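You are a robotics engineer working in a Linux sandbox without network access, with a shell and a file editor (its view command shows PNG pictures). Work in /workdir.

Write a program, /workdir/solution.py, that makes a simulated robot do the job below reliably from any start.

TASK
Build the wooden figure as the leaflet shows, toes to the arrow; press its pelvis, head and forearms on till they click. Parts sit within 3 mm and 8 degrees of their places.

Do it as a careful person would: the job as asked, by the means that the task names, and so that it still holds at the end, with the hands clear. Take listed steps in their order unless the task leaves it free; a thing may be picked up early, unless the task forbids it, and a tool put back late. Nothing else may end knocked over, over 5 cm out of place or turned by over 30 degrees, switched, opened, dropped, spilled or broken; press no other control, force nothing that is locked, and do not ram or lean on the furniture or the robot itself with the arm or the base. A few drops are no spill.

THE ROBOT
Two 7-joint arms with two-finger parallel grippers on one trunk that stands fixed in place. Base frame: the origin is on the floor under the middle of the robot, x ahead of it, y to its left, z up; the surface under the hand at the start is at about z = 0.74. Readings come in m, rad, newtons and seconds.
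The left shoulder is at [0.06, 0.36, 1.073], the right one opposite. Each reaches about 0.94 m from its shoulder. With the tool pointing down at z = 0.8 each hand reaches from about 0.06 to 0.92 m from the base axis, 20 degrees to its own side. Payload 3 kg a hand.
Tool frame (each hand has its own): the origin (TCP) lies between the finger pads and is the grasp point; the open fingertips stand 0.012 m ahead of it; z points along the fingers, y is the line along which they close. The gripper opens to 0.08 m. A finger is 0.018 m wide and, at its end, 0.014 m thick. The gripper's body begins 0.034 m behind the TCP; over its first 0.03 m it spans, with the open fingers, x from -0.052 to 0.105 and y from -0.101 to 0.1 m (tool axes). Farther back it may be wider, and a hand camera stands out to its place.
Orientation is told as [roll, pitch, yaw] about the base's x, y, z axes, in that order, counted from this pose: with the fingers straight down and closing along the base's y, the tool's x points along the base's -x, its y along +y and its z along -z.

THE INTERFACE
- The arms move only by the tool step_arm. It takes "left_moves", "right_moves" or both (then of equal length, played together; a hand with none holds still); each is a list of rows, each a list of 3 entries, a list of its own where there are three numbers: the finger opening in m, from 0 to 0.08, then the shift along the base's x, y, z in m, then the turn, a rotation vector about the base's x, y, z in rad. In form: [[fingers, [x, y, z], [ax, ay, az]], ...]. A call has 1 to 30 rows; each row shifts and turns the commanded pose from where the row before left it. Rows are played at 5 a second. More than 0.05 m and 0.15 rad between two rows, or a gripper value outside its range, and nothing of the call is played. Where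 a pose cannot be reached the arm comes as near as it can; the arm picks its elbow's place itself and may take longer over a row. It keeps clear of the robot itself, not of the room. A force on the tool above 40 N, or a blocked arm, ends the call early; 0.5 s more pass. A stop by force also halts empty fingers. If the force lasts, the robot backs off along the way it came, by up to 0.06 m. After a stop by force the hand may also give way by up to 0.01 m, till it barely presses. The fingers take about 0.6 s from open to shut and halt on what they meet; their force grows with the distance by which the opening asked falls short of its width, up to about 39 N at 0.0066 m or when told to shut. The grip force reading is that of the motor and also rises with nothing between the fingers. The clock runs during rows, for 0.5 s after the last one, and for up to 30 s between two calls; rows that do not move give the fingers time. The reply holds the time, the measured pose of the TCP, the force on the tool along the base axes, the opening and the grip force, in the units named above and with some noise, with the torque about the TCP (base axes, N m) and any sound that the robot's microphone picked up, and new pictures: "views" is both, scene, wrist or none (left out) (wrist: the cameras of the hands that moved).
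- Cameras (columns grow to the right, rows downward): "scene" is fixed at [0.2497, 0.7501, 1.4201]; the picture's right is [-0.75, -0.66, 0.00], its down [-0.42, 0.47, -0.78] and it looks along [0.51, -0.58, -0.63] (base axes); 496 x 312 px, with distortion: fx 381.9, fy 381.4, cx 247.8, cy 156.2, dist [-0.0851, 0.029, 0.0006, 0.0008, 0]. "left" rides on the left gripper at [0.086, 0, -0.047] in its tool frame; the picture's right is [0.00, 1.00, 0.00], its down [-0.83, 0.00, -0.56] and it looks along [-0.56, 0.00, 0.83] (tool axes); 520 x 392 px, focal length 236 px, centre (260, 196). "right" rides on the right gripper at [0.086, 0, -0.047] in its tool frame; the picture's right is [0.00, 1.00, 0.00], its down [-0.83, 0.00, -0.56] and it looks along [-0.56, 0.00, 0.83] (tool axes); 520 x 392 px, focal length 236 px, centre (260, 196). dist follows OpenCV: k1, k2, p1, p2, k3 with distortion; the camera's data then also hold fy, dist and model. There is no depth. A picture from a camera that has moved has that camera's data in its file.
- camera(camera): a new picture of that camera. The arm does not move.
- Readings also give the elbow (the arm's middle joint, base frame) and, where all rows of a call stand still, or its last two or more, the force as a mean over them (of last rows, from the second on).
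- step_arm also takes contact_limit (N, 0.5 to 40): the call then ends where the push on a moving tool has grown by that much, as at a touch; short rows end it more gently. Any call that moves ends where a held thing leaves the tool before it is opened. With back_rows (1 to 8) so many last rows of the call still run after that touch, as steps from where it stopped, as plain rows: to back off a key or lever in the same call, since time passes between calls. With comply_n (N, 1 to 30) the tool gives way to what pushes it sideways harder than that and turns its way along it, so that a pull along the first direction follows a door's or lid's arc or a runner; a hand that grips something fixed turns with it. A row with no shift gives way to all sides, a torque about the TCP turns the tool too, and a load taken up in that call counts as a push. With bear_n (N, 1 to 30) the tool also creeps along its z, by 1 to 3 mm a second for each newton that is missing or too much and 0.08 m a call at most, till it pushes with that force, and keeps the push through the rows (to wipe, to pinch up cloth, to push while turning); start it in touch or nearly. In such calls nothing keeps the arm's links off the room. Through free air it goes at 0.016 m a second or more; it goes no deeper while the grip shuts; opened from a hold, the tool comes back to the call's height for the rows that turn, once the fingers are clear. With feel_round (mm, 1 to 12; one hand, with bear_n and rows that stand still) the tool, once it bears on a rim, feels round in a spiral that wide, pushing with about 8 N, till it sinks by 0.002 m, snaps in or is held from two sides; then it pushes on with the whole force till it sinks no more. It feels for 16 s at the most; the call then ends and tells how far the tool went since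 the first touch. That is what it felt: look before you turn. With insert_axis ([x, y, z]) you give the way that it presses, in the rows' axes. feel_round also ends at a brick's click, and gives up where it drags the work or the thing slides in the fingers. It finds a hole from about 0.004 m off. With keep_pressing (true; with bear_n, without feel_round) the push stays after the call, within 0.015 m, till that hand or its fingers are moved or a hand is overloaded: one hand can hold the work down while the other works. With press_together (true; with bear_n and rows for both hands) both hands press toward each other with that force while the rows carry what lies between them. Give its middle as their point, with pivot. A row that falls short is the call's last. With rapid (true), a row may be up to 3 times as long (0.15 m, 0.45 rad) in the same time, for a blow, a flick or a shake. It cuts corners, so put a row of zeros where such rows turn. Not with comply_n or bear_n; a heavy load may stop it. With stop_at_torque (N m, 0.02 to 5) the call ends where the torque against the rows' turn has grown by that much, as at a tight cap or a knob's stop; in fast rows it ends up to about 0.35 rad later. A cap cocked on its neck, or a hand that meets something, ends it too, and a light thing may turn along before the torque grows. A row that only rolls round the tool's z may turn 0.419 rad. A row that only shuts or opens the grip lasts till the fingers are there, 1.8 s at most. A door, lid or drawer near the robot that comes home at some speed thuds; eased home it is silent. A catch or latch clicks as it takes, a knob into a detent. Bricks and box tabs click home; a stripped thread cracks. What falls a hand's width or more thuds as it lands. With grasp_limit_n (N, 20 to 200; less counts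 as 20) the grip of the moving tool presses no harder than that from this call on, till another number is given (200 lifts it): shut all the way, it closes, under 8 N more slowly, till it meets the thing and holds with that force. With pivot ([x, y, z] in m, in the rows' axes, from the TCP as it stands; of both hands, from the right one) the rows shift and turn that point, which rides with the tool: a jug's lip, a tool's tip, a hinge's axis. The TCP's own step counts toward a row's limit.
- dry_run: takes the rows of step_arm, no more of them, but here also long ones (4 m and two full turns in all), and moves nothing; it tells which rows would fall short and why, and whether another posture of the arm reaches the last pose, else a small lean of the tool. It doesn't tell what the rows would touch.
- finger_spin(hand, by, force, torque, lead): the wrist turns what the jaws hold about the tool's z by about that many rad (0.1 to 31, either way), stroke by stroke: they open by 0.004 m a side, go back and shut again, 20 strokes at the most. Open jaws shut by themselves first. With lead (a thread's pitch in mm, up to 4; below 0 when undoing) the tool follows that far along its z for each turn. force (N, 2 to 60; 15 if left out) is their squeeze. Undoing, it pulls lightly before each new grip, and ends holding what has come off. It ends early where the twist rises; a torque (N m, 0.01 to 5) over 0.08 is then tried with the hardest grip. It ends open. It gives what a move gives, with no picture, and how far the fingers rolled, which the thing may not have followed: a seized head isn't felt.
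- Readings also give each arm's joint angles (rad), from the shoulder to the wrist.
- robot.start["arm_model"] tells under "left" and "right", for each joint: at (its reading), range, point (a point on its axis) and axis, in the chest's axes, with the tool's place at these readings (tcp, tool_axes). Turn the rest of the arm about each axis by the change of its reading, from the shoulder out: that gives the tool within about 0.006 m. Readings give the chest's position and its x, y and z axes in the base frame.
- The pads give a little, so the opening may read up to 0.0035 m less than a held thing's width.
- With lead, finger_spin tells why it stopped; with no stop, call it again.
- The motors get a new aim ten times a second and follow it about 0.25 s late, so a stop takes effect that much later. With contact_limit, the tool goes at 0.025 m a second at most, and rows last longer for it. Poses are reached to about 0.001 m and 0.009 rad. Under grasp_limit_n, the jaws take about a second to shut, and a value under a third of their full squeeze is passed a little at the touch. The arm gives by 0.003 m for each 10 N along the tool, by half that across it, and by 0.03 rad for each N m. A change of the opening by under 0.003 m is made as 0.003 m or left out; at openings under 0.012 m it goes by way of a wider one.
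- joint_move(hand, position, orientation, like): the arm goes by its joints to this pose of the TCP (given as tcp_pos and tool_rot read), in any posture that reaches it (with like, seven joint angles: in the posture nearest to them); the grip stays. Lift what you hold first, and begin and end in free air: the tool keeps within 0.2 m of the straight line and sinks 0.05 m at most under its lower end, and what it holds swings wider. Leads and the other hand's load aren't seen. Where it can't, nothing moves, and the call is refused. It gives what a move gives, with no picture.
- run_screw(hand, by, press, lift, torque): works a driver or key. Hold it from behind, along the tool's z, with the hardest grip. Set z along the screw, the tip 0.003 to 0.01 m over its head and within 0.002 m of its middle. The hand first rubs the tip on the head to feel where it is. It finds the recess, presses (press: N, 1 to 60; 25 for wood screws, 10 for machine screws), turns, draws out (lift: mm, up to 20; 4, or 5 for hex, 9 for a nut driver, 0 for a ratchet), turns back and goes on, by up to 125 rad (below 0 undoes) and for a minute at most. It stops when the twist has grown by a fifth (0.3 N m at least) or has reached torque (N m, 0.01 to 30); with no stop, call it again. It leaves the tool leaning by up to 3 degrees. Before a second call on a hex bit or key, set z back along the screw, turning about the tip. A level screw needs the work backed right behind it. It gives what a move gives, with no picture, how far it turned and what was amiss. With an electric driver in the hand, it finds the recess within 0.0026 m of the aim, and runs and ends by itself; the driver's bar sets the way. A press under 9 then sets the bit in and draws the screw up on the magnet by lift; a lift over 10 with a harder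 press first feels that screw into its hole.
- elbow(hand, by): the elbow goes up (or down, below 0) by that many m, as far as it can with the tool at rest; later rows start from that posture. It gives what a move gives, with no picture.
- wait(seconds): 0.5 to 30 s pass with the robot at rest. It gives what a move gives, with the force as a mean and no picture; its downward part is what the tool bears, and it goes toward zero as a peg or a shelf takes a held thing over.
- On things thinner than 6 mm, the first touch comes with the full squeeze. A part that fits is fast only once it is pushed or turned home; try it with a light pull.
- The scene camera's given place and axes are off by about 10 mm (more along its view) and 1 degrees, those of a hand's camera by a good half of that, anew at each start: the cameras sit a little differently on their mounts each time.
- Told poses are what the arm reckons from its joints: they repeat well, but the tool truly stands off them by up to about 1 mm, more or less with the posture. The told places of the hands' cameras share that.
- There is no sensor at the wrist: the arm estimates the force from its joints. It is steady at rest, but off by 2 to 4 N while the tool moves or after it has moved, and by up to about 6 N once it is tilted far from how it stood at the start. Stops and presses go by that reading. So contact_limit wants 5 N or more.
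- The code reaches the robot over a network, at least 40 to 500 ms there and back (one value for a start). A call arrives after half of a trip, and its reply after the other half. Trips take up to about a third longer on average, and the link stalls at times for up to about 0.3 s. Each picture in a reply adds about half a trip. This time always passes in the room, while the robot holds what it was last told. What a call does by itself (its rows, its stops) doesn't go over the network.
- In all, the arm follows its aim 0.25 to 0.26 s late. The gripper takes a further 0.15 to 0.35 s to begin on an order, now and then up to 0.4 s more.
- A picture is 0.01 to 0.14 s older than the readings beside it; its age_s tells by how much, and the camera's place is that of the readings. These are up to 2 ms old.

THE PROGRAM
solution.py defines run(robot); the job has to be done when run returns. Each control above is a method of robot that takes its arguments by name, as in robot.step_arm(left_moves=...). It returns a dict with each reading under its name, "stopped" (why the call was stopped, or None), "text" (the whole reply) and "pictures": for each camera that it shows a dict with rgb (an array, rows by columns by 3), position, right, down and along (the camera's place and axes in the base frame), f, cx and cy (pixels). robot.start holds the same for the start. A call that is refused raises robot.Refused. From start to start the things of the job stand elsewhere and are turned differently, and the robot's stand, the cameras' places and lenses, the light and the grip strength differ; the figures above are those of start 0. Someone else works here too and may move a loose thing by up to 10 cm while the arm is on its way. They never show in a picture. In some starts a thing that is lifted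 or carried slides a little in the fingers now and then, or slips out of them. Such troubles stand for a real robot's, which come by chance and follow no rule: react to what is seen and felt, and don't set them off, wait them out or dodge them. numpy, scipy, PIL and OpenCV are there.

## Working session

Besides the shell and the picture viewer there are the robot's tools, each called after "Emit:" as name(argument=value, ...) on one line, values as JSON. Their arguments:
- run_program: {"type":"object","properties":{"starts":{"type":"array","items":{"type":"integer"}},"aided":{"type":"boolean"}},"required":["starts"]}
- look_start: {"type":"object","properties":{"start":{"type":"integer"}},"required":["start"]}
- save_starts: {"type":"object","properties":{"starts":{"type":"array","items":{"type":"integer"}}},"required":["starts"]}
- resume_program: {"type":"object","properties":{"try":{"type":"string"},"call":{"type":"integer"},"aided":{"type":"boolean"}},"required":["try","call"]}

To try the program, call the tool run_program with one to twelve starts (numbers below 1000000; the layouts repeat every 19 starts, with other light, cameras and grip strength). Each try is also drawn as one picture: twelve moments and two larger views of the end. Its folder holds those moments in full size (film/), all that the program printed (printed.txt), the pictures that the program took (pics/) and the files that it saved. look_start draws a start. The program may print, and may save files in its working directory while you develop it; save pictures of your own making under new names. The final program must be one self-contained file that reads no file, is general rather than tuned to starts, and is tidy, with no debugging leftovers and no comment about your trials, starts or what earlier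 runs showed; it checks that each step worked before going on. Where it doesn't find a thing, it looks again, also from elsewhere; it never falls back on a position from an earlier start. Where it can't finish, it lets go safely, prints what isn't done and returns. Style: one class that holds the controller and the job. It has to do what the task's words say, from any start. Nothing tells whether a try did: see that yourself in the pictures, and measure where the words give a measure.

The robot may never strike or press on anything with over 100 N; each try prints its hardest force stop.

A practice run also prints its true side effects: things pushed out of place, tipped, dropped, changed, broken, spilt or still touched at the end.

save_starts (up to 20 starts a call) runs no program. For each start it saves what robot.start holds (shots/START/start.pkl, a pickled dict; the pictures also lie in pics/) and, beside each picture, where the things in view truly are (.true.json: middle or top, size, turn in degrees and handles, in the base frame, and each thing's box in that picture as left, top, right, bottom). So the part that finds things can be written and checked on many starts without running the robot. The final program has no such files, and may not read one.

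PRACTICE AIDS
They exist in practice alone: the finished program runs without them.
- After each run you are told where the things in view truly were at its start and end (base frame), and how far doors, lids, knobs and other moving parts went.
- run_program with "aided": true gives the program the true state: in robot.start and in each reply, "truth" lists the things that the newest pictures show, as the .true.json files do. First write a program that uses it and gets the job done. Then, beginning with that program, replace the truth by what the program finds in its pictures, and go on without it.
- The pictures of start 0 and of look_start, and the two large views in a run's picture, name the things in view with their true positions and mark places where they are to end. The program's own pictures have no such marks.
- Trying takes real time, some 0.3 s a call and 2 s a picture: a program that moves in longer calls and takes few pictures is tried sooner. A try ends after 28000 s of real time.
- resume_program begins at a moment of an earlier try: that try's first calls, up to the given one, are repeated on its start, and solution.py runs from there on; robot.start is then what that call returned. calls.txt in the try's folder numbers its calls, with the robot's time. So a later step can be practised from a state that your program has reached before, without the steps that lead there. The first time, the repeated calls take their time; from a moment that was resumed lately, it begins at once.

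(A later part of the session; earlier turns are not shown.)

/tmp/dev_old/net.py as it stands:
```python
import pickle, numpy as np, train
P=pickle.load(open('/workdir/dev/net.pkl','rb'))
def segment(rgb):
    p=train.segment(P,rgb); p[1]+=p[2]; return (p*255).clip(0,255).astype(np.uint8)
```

```bash
cd /workdir/dev; cat vision.py find.py net.py
```

```text
from motion import *
import cv2
from scipy.optimize import least_squares

FINGER = 6


def told_camera(picture):
    axes = np.column_stack([picture["right"], picture["down"], picture["along"]])
    return pose(picture["position"], Rotation.from_matrix(axes).as_matrix())


def nudged(T, change):
    """A pose shifted and turned in its own axes."""
    return T @ pose(change[:3], Rotation.from_rotvec(change[3:6]).as_matrix())


def project(view, points):
    """Pixel places and depths of points."""
    local = (points - view.T[:3, 3]) @ view.T[:3, :3]
    return local[..., :2] / np.maximum(local[..., 2:], 0.005) * view.f + view.centre, local[..., 2]


def rays_of(view, pixels):
    return np.column_stack([(pixels - view.centre) / view.f, np.ones(len(pixels))]) @ view.T[:3, :3].T


def on_level(view, pixels, z):
    rays = rays_of(view, pixels)
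    return view.T[:3, 3] + rays * ((z - view.T[2, 3]) / rays[:, 2:])


def sample(image, pixels):
    pixels = pixels.astype(np.float32)
    return cv2.remap(image, pixels[..., 0], pixels[..., 1], cv2.INTER_LINEAR)


def in_picture(view, pixels, border=2):
    return ((pixels > border) & (pixels < 2 * view.centre - border)).all(-1)


def colours(rgb):
    """Masks of the table's wood, the boards' blue and pale paper or wall."""
    red, green, blue = np.moveaxis(cv2.GaussianBlur(rgb.astype(np.float32), (0, 0), 1.2) + 1, 2, 0)
    table = (blue < 0.55 * red) & (green > 0.5 * red) & (green < 0.95 * red) & (red > 25)
    board = (red < 0.85 * blue) & (blue > 25)
    return table, board, ~table & ~board & (green > 55) & (blue > 0.7 * red)


def table_matches(views, search):
    """Pixel pairs of the same spots of table grain in pairs of views."""
    cell, half = 0.001, 18
    middle = np.median([on_level(view, view.centre[None], TABLE)[0] for view in views], 0)
    steps = np.arange(-300, 300) * cell
    grid = block(middle[0] + steps, middle[1] + steps, [TABLE]).reshape(600, 600, 3)
    grains, masks, matches = [], [], []
    for view in views:
        pixels, depth = project(view, grid)
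        grain = sample(np.log(view.rgb[..., :2].mean(2, dtype=np.float32) + 10), pixels)
        mask = sample(colours(view.rgb)[0].astype(np.uint8), pixels)
        mask *= (depth > 0) & (np.linalg.norm(grid - view.T[:3, 3], axis=2) < 0.52)
        grains.append((cv2.GaussianBlur(grain, (0, 0), 0.8) - cv2.GaussianBlur(grain, (0, 0), 4)) * cv2.erode(mask, np.ones((5, 5))))
        masks.append(mask.astype(np.float32))
    reach = half + search
    for i, j in itertools.combinations(range(len(views)), 2):
        shared, found = cv2.blur(masks[i] * masks[j], (2 * half + 1,) * 2) > 0.93, []
        for r, c in itertools.product(range(reach, 600 - reach, 30), repeat=2):
            if not shared[r, c]:
                continue
            score = cv2.matchTemplate(grains[j][r - reach:r + reach + 1, c - reach:c + reach + 1],
                                      grains[i][r - half:r + half + 1, c - half:c + half + 1], cv2.TM_CCOEFF_NORMED)
            _, best, _, (b, a) = cv2.minMaxLoc(score)
            if best < 0.5 or min(a, b) < 1 or max(a, b) >= 2 * search:
                continue
            s = score[a - 1:a + 2, b - 1:b + 2]
            mixed = (s[2, 2] + s[0, 0] - s[0, 2] - s[2, 0]) / 4
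            curve = [[s[0, 1] + s[2, 1] - 2 * best, mixed], [mixed, s[1, 0] + s[1, 2] - 2 * best]]
            if np.linalg.det(curve) > 1e-5:
                fine = np.linalg.solve(curve, [(s[0, 1] - s[2, 1]) / 2, (s[1, 0] - s[1, 2]) / 2])
                if abs(fine).max() <= 1:
                    found.append((grid[r, c], grid[r, c] + cell * np.append(fine + [a - search, b - search], 0)))
        if found:
            here, there = np.swapaxes(found, 0, 1)
            matches.append((views[i], project(views[i], here)[0], views[j], project(views[j], there)[0]))
    return matches


def calibrate(views):
    """The error of a hand camera's mount, from the table's grain in several views; and the misfit that is left."""
    error = np.zeros(7)

    def misfit(error):
        for view in views:
            view.T = nudged(view.told, error)
        level = TABLE + error[6]
        apart = [(on_level(a, here, level) - on_level(b, there, level))[:, :2].ravel() for a, here, b, there in matches]
        return 1000 * np.concatenate(apart + [np.full(30, 0.3 * error[6])])

    for search, scales in ((24, (5, 1.5, 0.5)), (6, (0.4,)), (3, (0.3,))):
        matches = table_matches(views, search)
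        for scale in scales:
            error = least_squares(misfit, error, loss="cauchy", f_scale=scale, x_scale=0.001).x
        left = misfit(error)[:-30]
    return error[:6], np.median(abs(left)) / 1000 if len(left) > 200 else np.inf


def finger_pieces(opening):
    """The fingers as they hide things from their own camera, a little enlarged."""
    pieces = []
    for side, w in itertools.product((1, -1), [opening * 500]):
        pad = block([-10.5, 10.5], [side * (w - 1), side * (w + 15)], [-10, 13])
        stem = np.vstack([block([-10.5, 10.5], [side * (w + 4), side * (w + 16)], [-8]),
                          block([-13, 13], [side * (w + 10), side * (w + 30)], [-36])])
        pieces += [convex(FINGER, pad), convex(FINGER, stem)]
    return pieces


def clear_mask(view):
    """Where the fingers and their load leave the picture free."""
    clear = np.ones(view.rgb.shape[:2], np.uint8)
    for pieces, T in view.hand:
        for piece in pieces:
            cv2.fillConvexPoly(clear, cv2.convexHull(project(view, apply(T, piece.corners))[0].astype(np.int32)), 0)
    return clear


def cast(view, pixels, bodies):
    """The material met first at each pixel, the number of its body and its depth; bodies are (pieces, pose)."""
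    rays, eye = rays_of(view, pixels), view.T[:3, 3]
    nearest, material, owner = np.full(len(rays), np.inf), np.zeros(len(rays), int), np.full(len(rays), -1)
    axis = unit(rays.mean(0))
    spread = np.arccos((unit(rays) @ axis).min().clip(-1, 1))
    for number, (pieces, T) in enumerate(bodies):
        for piece in pieces:
            to_centre = apply(T, piece.centre) - eye
            distance = np.linalg.norm(to_centre)
            if np.arccos(np.clip(to_centre @ axis / distance, -1, 1)) < spread + np.arcsin(min(piece.radius / distance, 1)):
                depth = pierce(piece, T, eye, rays)
                first = depth < nearest
                nearest[first], material[first], owner[first] = depth[first], piece.material, number
    return material, owner, nearest


def outline(view, pieces, T, others):
    """Points (in the body's frame) on the visible outlines of a body, with their normals in the picture and materials."""
    points, normals, materials = [], [], []
    for piece in pieces:
        pixels, depth = project(view, apply(T, piece.corners))
        if depth.min() < 0.012:
            continue
        order = cv2.convexHull(pixels.astype(np.float32), returnPoints=False)[:, 0]
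        order = np.append(order, order[0])
        edges = np.diff(pixels[order], axis=0)
        run = np.append(0, np.cumsum(np.linalg.norm(edges, axis=1)))
        count = int(np.clip(run[-1] / (1.5 if piece.material == HOLE else 3), 8, 120))
        places = (np.arange(count) + 0.5) * run[-1] / count
        which = np.searchsorted(run, places) - 1
        share = ((places - run[which]) / (run[which + 1] - run[which]))[:, None]
        points.append(piece.corners[order[which]] * (1 - share) + piece.corners[order[which + 1]] * share)
        normals.append(unit(edges[which, ::-1] * [1, -1]))
        materials.append(np.full(count, piece.material))
    if not points:
        return np.zeros((0, 3)), np.zeros((0, 2)), np.zeros(0, int)
    points, normals, materials = np.vstack(points), np.vstack(normals), np.concatenate(materials)
    pixels = project(view, apply(T, points))[0]
    met, owner, _ = cast(view, np.vstack([pixels - 0.4 * normals, pixels + 1.5 * normals]),
                      [(pieces, T)] + view.hand + others)
    inside, outside = met.reshape(2, -1)
    keep = (inside == materials) & (owner[:len(points)] == 0) & (outside != materials) & (outside != FINGER)
    keep &= in_picture(view, pixels) & ~((materials == WOOD) & (outside == HOLE))
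    return points[keep], normals[keep], materials[keep]


def find_edges(view, pixels, normals, materials, reach):
    """How far along each normal its material ends in the picture, and how clearly."""
    offsets = np.arange(-np.ceil(reach) - 2, np.ceil(reach) + 2.1, 0.5)
    lines = pixels[:, None] + offsets[:, None] * normals[:, None]
    profile = np.zeros(lines.shape[:2], np.float32)
    for material in np.unique(materials):
        chosen = materials == material
        profile[chosen] = sample(view.maps[material], lines[chosen]) / 255
    fall, places = np.maximum(-np.diff(profile), 0), offsets[1:] - 0.25
    smooth = cv2.blur(fall, (5, 1))
    peak = places[(smooth * np.exp(-(places / reach) ** 2)).argmax(1)]
    fall = fall * (abs(places - peak[:, None]) < 2.1)
    clarity = fall.sum(1)
    return (fall * places).sum(1) / (clarity + 1e-6), clarity * (clarity > 0.2)


def fit(kind, T, views, others, slack, turn_slack, axes=np.eye(3), search=0.005, riding=False, near=None):
    """Move a body from pose T till its outlines lie on those in the views.

    slack and turn_slack tell how far it may be off along and about the given axes. A riding body's pose is told
    in the tool's frame. With near, only the outline round that point of the body counts. Gives the pose, the share
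    of the outline that was found, and the outline's length.
    """
    pieces, start = SHAPES[kind].pieces, T
    middle = pieces[0].centre
    spread = np.concatenate([np.broadcast_to(slack, 3), np.broadcast_to(turn_slack, 3)])
    both = np.kron(np.eye(2), axes)
    prior = both @ np.diag(spread ** -2.0) @ both.T
    share = count = 0
    for width in (search, search, max(0.5 * search, 0.0015), 0.0015, 0.001):
        seen = []
        for view in views:
            carrier = view.tool if riding else np.eye(4)
            points, normals, materials = outline(view, pieces, carrier @ T, others)
            if near is not None:
                close = np.linalg.norm(points - near, axis=1) < 0.045
                points, normals, materials = points[close], normals[close], materials[close]
            if len(points):
                pixels, depth = project(view, apply(carrier @ T, points))
                reach = np.clip(width * view.f / depth.mean(), 2.0, 25.0)
                offset, clarity = find_edges(view, pixels, normals, materials, reach)
                seen.append((view, carrier, points, normals, (pixels * normals).sum(1) + offset, clarity, reach))
        if not seen:
            return T, 0.0, 0
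        for _ in range(3):
            centre = apply(T, middle)
            moved = np.concatenate([centre - apply(start, middle), gap(start, T)[1]])
            H, g, found = prior.copy(), -prior @ moved, []
            for view, carrier, points, normals, edge, clarity, reach in seen:
                placed = apply(T, points)
                pixels, depth = project(view, apply(carrier, placed))
                slope = np.column_stack([normals * view.f, -((pixels - view.centre) * normals).sum(1)]) / depth[:, None]
                slope = slope @ view.T[:3, :3].T @ carrier[:3, :3]
                J = np.hstack([slope, np.cross(placed - centre, slope)])
                error = edge - (pixels * normals).sum(1)
                weight = clarity ** 2 / (1 + (error / (0.45 * reach)) ** 2) / 1.2 ** 2
                H, g = H + J.T @ (J * weight[:, None]), g + J.T @ (weight * error)
                found.append((clarity > 0) & (abs(error) < 1.0 + 0.0005 * view.f / depth))
            change = np.linalg.solve(H, g)
            T = pose(centre + change[:3]) @ turn(change[3:], 1) @ pose(-centre) @ T
        found = np.concatenate(found)
        share, count = found.mean(), len(found)
    return T, share, count
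from vision import *
from scipy import ndimage
from scipy.optimize import linear_sum_assignment

UPWARD = {"foot": (Z, -Z, X, -X), "shin": (Z, -Z, Y), "knee": (Z, Y, Y + Z), "thigh": (Z, -Z, Y), "pelvis": (Z, Y),
          "waist": (Z, Y, Y + Z), "chest": (Z, -Z, Y), "neck": (Z, Y), "head": (Z, Y), "upper arm": (Z, Y),
          "forearm": (Z, Y, X)}


def share_seen(views, masks, points, reach=0.6):
    """For a grid of points, the mean of the views' masks (0 to 255) where they show them, and how many do."""
    total, count = np.zeros((2,) + points.shape[:2], np.float32)
    for view, mask in zip(views, masks):
        pixels, depth = project(view, points)
        seen = sample(view.clear, pixels) * (depth > 0.02) * (depth < reach)
        total += seen * sample(mask, pixels).astype(np.float32) / 255
        count += seen
    return total / np.maximum(count, 1), count


def level_grid(xs, ys, z):
    return block(xs, ys, [z]).reshape(len(xs), len(ys), 3)


def regions(mask, grid, least):
    """Corner points, on the grid, of the mask's regions of more than so many cells; the largest first."""
    mask = cv2.morphologyEx(mask.astype(np.uint8), cv2.MORPH_OPEN, np.ones((7, 7)))
    contours = sorted(cv2.findContours(mask, cv2.RETR_EXTERNAL, cv2.CHAIN_APPROX_SIMPLE)[0], key=cv2.contourArea)[::-1]
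    return [grid[c[:, 0, 1], c[:, 0, 0], :2].astype(np.float32) for c in contours if cv2.contourArea(c) > least]


def find_scenery(views):
    """The table's edges, the peg boards (pose and half sizes) and points on the leaflet's easel."""
    xs, ys = np.arange(0.2, 1.35, 0.002), np.arange(-0.85, 0.7, 0.002)
    grid = level_grid(xs, ys, (TABLE + BOARD) / 2)
    masks = np.array([np.array(colours(view.rgb)) & (view.maps[WOOD] < 100) for view in views], np.uint8) * 255
    table, board, paper = [share_seen(views, masks[:, k], grid, 0.9)[0] > 0.6 for k in range(3)]
    across, along = xs[table[:, abs(ys) < 0.45].mean(1) > 0.25], ys[table.mean(0) > 0.15]
    front, back, right = across.min(), across.max(), along.min()
    inside = (grid[..., 0] > front) & (grid[..., 0] < back) & (grid[..., 1] > right)
    boards = []
    for region in regions(board & inside, grid, 3000):
        middle, size, angle = cv2.minAreaRect(region)
        boards.append((pose([*middle, BOARD]) @ turn(Z, np.radians(angle)), np.array(size) / 2 + 0.003))
    easel = [np.zeros((0, 3))]
    for region in regions(paper & inside, grid, 8000)[:1]:
        corners = cv2.approxPolyDP(cv2.convexHull(region), 0.008, True)[:, 0]
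        edges = np.roll(corners, -1, 0) - corners
        lower = edges[:, 1].argmin()
        T = frame([*corners[lower], TABLE], Z, [*edges[lower], 0])
        points = block(np.arange(-0.01, np.linalg.norm(edges[lower]) + 0.015, 0.008), np.arange(0, 0.24, 0.008), np.arange(0, 0.26, 0.008))
        top = np.minimum(2.0 * points[:, 1] + 0.008, 0.25)
        shell = (points[:, 2] > top - 0.016) | (points[:, 0] == points[0, 0]) | (points[:, 0] == points[-1, 0])
        easel.append(apply(T, points[shell & (points[:, 2] <= top)]))
    return (front, back, right), boards, np.vstack(easel)


def find_pegs(views, boards):
    """Places on the boards where something small stands out in all views."""
    marks, pegs = [], []
    for view in views:
        light = (45 * np.log(cv2.GaussianBlur(view.rgb[..., 2].astype(np.float32), (0, 0), 0.6) + 10)).astype(np.uint8)
        marks.append(cv2.multiply(cv2.absdiff(light, cv2.medianBlur(light, 11)), 20))
    for T, half in boards:
        grid = apply(T, level_grid(*[np.arange(0.01 - h, h - 0.01, 0.001) for h in half], 0.002))
        mark = cv2.GaussianBlur(share_seen(views, marks, grid, 0.45)[0], (0, 0), 1)
        pegs += list(grid[(mark > 0.33) & (mark == ndimage.maximum_filter(mark, 21))])
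    return pegs


def nearest_views(views, point, count):
    """The views that show a point best, from ways that differ."""
    seen = []
    for view in views:
        pixels, depth = project(view, point + 0.015 * np.vstack([X, -X, Y, -Y]))
        if depth.min() > 0.03 and in_picture(view, pixels).all() and sample(view.clear, pixels[None]).all():
            seen.append(view)
    lines = np.array([view.T[:3, 3] - point for view in seen]).reshape(-1, 3)
    cost, chosen = np.linalg.norm(lines, axis=1), []
    for _ in range(min(count, len(seen))):
        chosen.append(seen[cost.argmin()])
        best = cost.argmin()
        cost = cost * (1 + 0.5 * np.exp(-(np.linalg.norm(unit(lines) - unit(lines[best]), axis=1) / 0.3) ** 2))
        cost[best] = np.inf
    return chosen


def judge(views, middle, radius, step, others):
    """A function that tells how much more of the views (in square mm each) a body near the middle would explain."""
    samples = []
    for view in views:
        centre, depth = project(view, middle)
        steps = np.arange(-radius, radius, step) * view.f / depth
        pixels = block(centre[0] + steps, centre[1] + steps, [0])[:, :2] + 0.3 * np.outer(np.tile(steps, len(steps)), [0.1, 0])
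        pixels = pixels[in_picture(view, pixels)]
        if len(pixels):
            belief = np.array([sample(layer, pixels[None])[0] for layer in view.maps]) / 255
            belief = np.vstack([belief, np.full(len(pixels), 0.5)])
            material, _, depth = cast(view, pixels, others + view.hand)
            samples.append((view.T[:3, 3], rays_of(view, pixels), belief, material, depth))

    def gain(kind, T):
        total = 0.0
        for eye, rays, belief, before, nearest in samples:
            after = before
            for piece in SHAPES[kind].pieces:
                depth = pierce(piece, T, eye, rays)
                after, nearest = np.where(depth < nearest, piece.material, after), np.minimum(depth, nearest)
            changed = np.nonzero(after != before)[0]
            total += (belief[after[changed], changed] - belief[before[changed], changed]).sum()
            total += (2 * belief[HOLE, after == HOLE] - 1).sum()
        return total * (1000 * step) ** 2 / max(len(samples), 1)

    return gain


def resting(kind, upward, heading, place):
    """The pose in which a part rests at a place with the given way of its own pointing up."""
    R = turn(Z, heading) @ inv(frame([0, 0, 0], upward, -Y if abs(unit(upward)[2]) > 0.9 else Z))
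    middle = apply(R, SHAPES[kind].middle)
    return shifted(R, place - [middle[0], middle[1], apply(R, SHAPES[kind].skin)[:, 2].min()])


def guesses(kind, place, heading, headings=4):
    """Poses in which a part may rest at a place, where the wood that was seen stretches along heading."""
    for upward in UPWARD[kind]:
        on_end = abs(unit(upward)[2]) > 0.9
        count = 1 if on_end and kind not in ("foot", "chest", "pelvis", "forearm") else 8 if kind in ("knee", "waist", "neck") else headings
        for k in range(count):
            yield resting(kind, upward, heading + 2 * np.pi * k / count, place)


def identify(views, cloud, kinds, level, others, expected=()):
    """For a cloud of wooden points, each kind's best pose there and how well it explains the views."""
    middle = cloud.mean(0)
    views = nearest_views(views, middle, 4) or views
    others = [(pieces, T) for pieces, T in others if np.linalg.norm(T[:2, 3] - middle[:2]) < 0.2]
    radius = np.linalg.norm(cloud - middle, axis=1).max() + 0.015
    rough, fine = judge(views, middle, radius, radius / 20, others), judge(views, middle, radius, radius / 40, others)
    tree = cKDTree(cloud[:, :2])
    thickest = cloud[max(tree.query_ball_point(cloud[:, :2], 0.018), key=len)]
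    trials = [(rough(kind, T), kind, T) for kind, T in expected]
    for points in [cloud, thickest] if np.linalg.norm((thickest.mean(0) - middle)[:2]) > 0.005 else [cloud]:
        stretch = np.linalg.eigh(np.cov(points[:, :2].T))[1][:, 1]
        place = np.append(points.mean(0)[:2], level(points.mean(0)))
        trials += [(rough(kind, T), kind, T) for kind in kinds for T in guesses(kind, place, np.arctan2(stretch[1], stretch[0]))]
    trials.sort(key=lambda trial: -trial[0])
    found, tried = {}, []
    for score, kind, T in trials:
        way = (kind, round(T[2, 2]))
        if score > 0.55 * trials[0][0] > 0 and tried.count(way) < 2 and len(tried) < 12:
            tried.append(way)
            T, share, _ = fit(kind, T, views, others, *leeway(T), search=0.006)
            if 0.95 < abs(T[2, 2]) < 0.9999:
                T = frame(T[:3, 3], Z * T[2, 2], T[:3, 0])
                T, share, _ = fit(kind, T, views, others, *leeway(T), search=0.003)
            score = fine(kind, T) * (0.75 + 0.25 * share) * (1.03 if T[2, 2] > 0.99 else 1.0)
            found[kind] = max(found.get(kind, (-np.inf, T)), (score, T), key=lambda result: result[0])
    return found


def leeway(T):
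    """How far a resting part's guessed pose may be off: little in height and tilt where it stands on end."""
    return ([0.004, 0.004, 0.001], [0.003, 0.003, 0.4]) if abs(T[2, 2]) > 0.995 else ([0.004, 0.004, 0.003], 0.25)


def wooden_clouds(views, level, low, high, bodies):
    """Clouds of points in a stretch of the table that look wooden in all views and belong to no known body."""
    xs, ys, zs = np.arange(low[0], high[0], 0.004), np.arange(low[1], high[1], 0.004), TABLE + np.arange(0.005, 0.08, 0.006)
    points = block(xs, ys, zs).reshape(len(xs), -1, 3)
    share, count = share_seen(views, [view.maps[WOOD] for view in views], points, 0.55)
    solid = (share > 0.72) & (count >= 2)
    free = points[solid][:, 2] > level(points[solid])
    for pieces, T in bodies:
        for piece in pieces:
            free &= (apply(inv(T), points[solid]) @ piece.faces[:, :3].T + piece.faces[:, 3]).max(1) > 0.005
    solid[solid] = free
    labels, count = ndimage.label(solid.reshape(len(xs), len(ys), -1))
    labels, points = labels[labels > 0], points[solid]
    return [cloud for cloud in (points[labels == k + 1] for k in range(count)) if len(cloud) >= 10 and cloud[:, 2].min() < TABLE + 0.04]


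def find_parts(views, kinds, level, low, high, bodies):
    """The loose parts, out of the given kinds, that the views show in a stretch of the table: (kind, pose) pairs."""
    kinds, found = list(kinds), []
    while kinds:
        known = bodies + [(SHAPES[kind].pieces, T) for kind, T in found]
        results = [identify(views, cloud, set(kinds), level, known) for cloud in wooden_clouds(views, level, low, high, known)]
        scores = np.array([[max(result.get(kind, (0,))[0], 0) for kind in kinds] for result in results]).reshape(-1, len(kinds))
        new = [(kinds[k], results[n][kinds[k]][1]) for n, k in zip(*linear_sum_assignment(-scores))
               if scores[n, k] > 0.35e6 * SHAPES[kinds[k]].volume ** (2 / 3)]
        if not new:
            break
        for kind, _ in new:
            kinds.remove(kind)
        found += new
    return found


def find_base(views, riders):
    """The pose of the figure's base, or None; riders are the bodies on it, with poses in its frame."""
    grid = level_grid(np.arange(0.25, 1.05, 0.004), np.arange(-0.65, 0.65, 0.004), TABLE + 0.022)
    share, count = share_seen(views, [cv2.add(view.maps[DISC], view.maps[PRINT]) for view in views], grid)
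    disc = cv2.getStructuringElement(cv2.MORPH_ELLIPSE, (35, 35)).astype(np.float32)
    match = cv2.filter2D(share * (count > 0), -1, disc / disc.sum())
    if match.max() < 0.5:
        return None
    middle = grid[np.unravel_index(match.argmax(), match.shape)]
    views = nearest_views(views, middle, 4)
    gain = judge(views, middle, 0.06, 0.003, [])
    T = max((pose([*middle[:2], TABLE]) @ turn(Z, yaw) for yaw in np.arange(0, 2 * np.pi, np.pi / 12)), key=lambda T: gain("base", T))
    T, share, _ = fit("base", T, views, [(pieces, T @ at) for pieces, at in riders], [0.005, 0.005, 0.001], [0.003, 0.003, 0.2], search=0.008)
    return T if share > 0.4 else None
import base64, lzma, functools, io
from shapes import WOOD, HOLE
import numpy as np, cv2
from weights import WEIGHTS, WIDTHS
# ----


@functools.cache
def network():
    """The layers of the pixel classifier, a small U-Net: the change of scale before each, its kernels and its biases."""
    a, b, c = WIDTHS
    channels = [3, a, a, b, b, c, c, c, c, b, a, a, 6]
    data, layers = io.BytesIO(lzma.decompress(base64.b85decode("".join(WEIGHTS.split())))), []
    for change, inputs, outputs in zip("--v-vvv^^^^-", channels, channels[1:]):
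        scale, bias = np.frombuffer(data.read(4 * outputs), np.float16).astype(np.float32).reshape(2, -1, 1)
        kernels = np.frombuffer(data.read(9 * inputs * outputs), np.int8).reshape(outputs, -1)
        layers.append((change, kernels * scale, bias))
    return layers


def segment(rgb):
    """For each material a map (0 to 255) of how surely the picture shows it; holes also count as wood."""
    height, width, _ = rgb.shape
    padded = cv2.copyMakeBorder(rgb, 0, -height % 16, 0, -width % 16, cv2.BORDER_REFLECT)
    red, green, blue = np.log(np.moveaxis(padded, 2, 0).astype(np.float32) + 8)
    x, skipped = np.stack([1.5 * (green - 4.4), 5 * (red - green) - 1, 3 * (green - blue) - 1]), []
    for change, kernels, bias in network():
        if change == "v":
            skipped.append(x)
            x = (x[:, ::2, ::2] + x[:, ::2, 1::2] + x[:, 1::2, ::2] + x[:, 1::2, 1::2]) / 4
        elif change == "^":
            x = x.repeat(2, 1).repeat(2, 2) + skipped.pop()
        windows = np.lib.stride_tricks.sliding_window_view(np.pad(x, ((0, 0), (1, 1), (1, 1))), (3, 3), (1, 2))
        scores = np.stack([kernels @ row.reshape(kernels.shape[1], -1) + bias for row in windows.transpose(1, 3, 4, 0, 2)], 1)
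        x = np.maximum(scores, 0.1 * scores)
    odds = np.exp(scores - scores.max(0))[:, :height, :width]
    maps = odds / odds.sum(0)
    maps[WOOD] += maps[HOLE]
    return (255 * maps).clip(0, 255).astype(np.uint8)
```

```bash
cd /workdir/dev; sed -n 236,345p job.py
```

```text
        near = [g for g in self.grasps(part, self.obstacles(part)) if g.width == grasp.width
                and np.linalg.norm(gap(g.tool, grasp.tool)[1]) < 0.25 and np.linalg.norm(gap(g.tool, grasp.tool)[0]) < 0.025]
        near = [g for g in near if settle(self.arms[hand], g.tool[None], self.joints(hand)[None], 12, margin=0.08, pull=0.0)[1][0]]
        if not near:
            raise Stuck(f"the {part.kind} lies otherwise than it seemed")
        grasp = min(near, key=lambda g: np.linalg.norm(g.grip[:3, 3] - grasp.grip[:3, 3]))
        self.opening[hand], self.way_out[hand] = grasp.opening, backed(grasp.tool, 0.06)
        self.slide(hand, backed(grasp.tool, 0.06), backed(grasp.tool, 0.04))
        if self.slide(hand, grasp.tool, step=0.005, contact_limit=10)["stopped"]:
            raise Stuck(f"the fingers met something on their way to the {part.kind}")
        self.fingers(hand, 0.0, 1)
        if not -0.005 < self.width(hand) - grasp.width < 0.003:
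            self.fingers(hand, grasp.opening)
            raise Stuck(f"the fingers didn't close on the {part.kind}")
        part.grip = shifted(grasp.grip, (inv(self.tool(hand)) @ grasp.tool)[:3, 3] * [1, 0, 1])
        part.width, part.taken, self.held[hand] = grasp.width, part.grip, part

    def pick(self, plan):
        self.grip(plan)
        self.way_out[plan.hand] = shifted(self.tool(plan.hand), LIFT * Z)
        self.look(plan.hand, self.way_out[plan.hand], step=0.008, settling=True)
        self.way_out[plan.hand] = None

    def way_to(self, hand, goals):
        part, points = self.held[hand], self.obstacles()
        way = self.placing(hand, part.kind, part.grip, part.width, goals, points, cKDTree(points))
        if way is None:
            raise Stuck(f"the {part.kind} can't be brought to its place in this grip")
        return way

    def let_go(self, hand):
        """Open the fingers and draw back; gives a picture from there."""
        part, self.held[hand] = self.held[hand], None
        self.way_out[hand] = backed(self.tool(hand), 0.06)
        self.fingers(hand, part.width + 0.008, 4)
        view = self.look(hand, self.way_out[hand], step=0.01)
        self.way_out[hand] = None
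        return view

    def put_down(self, hand, goals):
        part, way = self.held[hand], self.way_to(hand, goals)
        self.travel(hand, way.viewpoints[0], way.posture)
        self.look(hand, way.hover)
        self.way_out[hand], rest = way.hover, shifted(way.goal.T @ inv(part.grip), way.height * Z)
        if self.slide(hand, shifted(rest, 0.005 * Z), step=0.005, contact_limit=8)["stopped"]:
            self.in_doubt = True
            raise Stuck(f"something is in the way under the {part.kind}")
        self.slide(hand, shifted(rest, -0.0005 * Z), step=0.0012, contact_limit=6)
        self.look(hand)
        if part.mounted:
            self.move_figure(way.goal.T @ inv(part.T))
        part.T = way.goal.T
        view = self.let_go(hand)
        part.T, share, _ = fit(part.kind, part.T, [view], self.bodies(part), *leeway(part.T))
        if share < 0.5:
            self.lose(part, "didn't stay where it was put")

    def set_aside(self, part, limit=np.inf):
        """Move a part to a free spot, if a hand can do so with a grasp that costs less than the limit."""
        plan = self.plan(part, self.free_spots(part))
        if not plan or plan.grasp.cost > limit:
            return False
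        self.pick(plan)
        self.put_down(plan.hand, self.free_spots(part))
        return True

    def clear_round(self, part, works):
        """Move away a loose part near this one without which something works; tells whether there was one."""
        near = sorted(self.loose(part), key=lambda p: np.linalg.norm(middle_of(p) - middle_of(part)))[:4]
        return any(works(blockers) and any(self.set_aside(blocker) for blocker in blockers) for blockers in [[p] for p in near] + [near])

    def uncover(self, part, goals):
        return self.clear_round(part, lambda blockers: self.plan(part, goals, blockers))

    def fetch(self, seat):
        """Take a part into a hand in such a way that it can go on the seat; gives the hand."""
        for _ in range(4):
            parts = [part for part in self.loose() if part.kind == seat.kind]
            plans = [plan for plan in (self.plan(part, goals_of(seat)) for part in parts) if plan]
            if plans:
                plan = min(plans, key=lambda plan: plan.cost)
                self.pick(plan)
                return plan.hand
            if not any(self.set_aside(part) or self.uncover(part, self.free_spots(part)) for part in parts):
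                break
        self.in_doubt = True
        raise Stuck(f"no {seat.kind} can be taken")

    def empty_hands(self):
        """Draw the hands out of tight places and put down what they hold."""
        for hand, part in self.held.items():
            if part:
                self.fingers(hand, 0.0, 1)
                gone = not self.holds(hand)
                if gone or part.mounted and part is not self.base:
                    self.held[hand] = None
                    self.fingers(hand, part.width + 0.008, 4)
                if gone:
                    part.T, self.in_doubt = part.T if part.mounted else None, True
            if self.way_out[hand] is not None:
                self.slide(hand, self.way_out[hand], step=0.005, contact_limit=20)
                self.way_out[hand] = None
        for hand, part in self.held.items():
            if part:
                self.put_down(hand, [table_goal(part.T, 0.0)] if part is self.base else self.free_spots(part))

    def persist(self, step, *arguments, tries=8):
        """Do a step; after a mishap empty the hands, find what is astray and try another way. Gives what is amiss, if anything."""
        self.shunned = []
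        for _ in range(tries):
```

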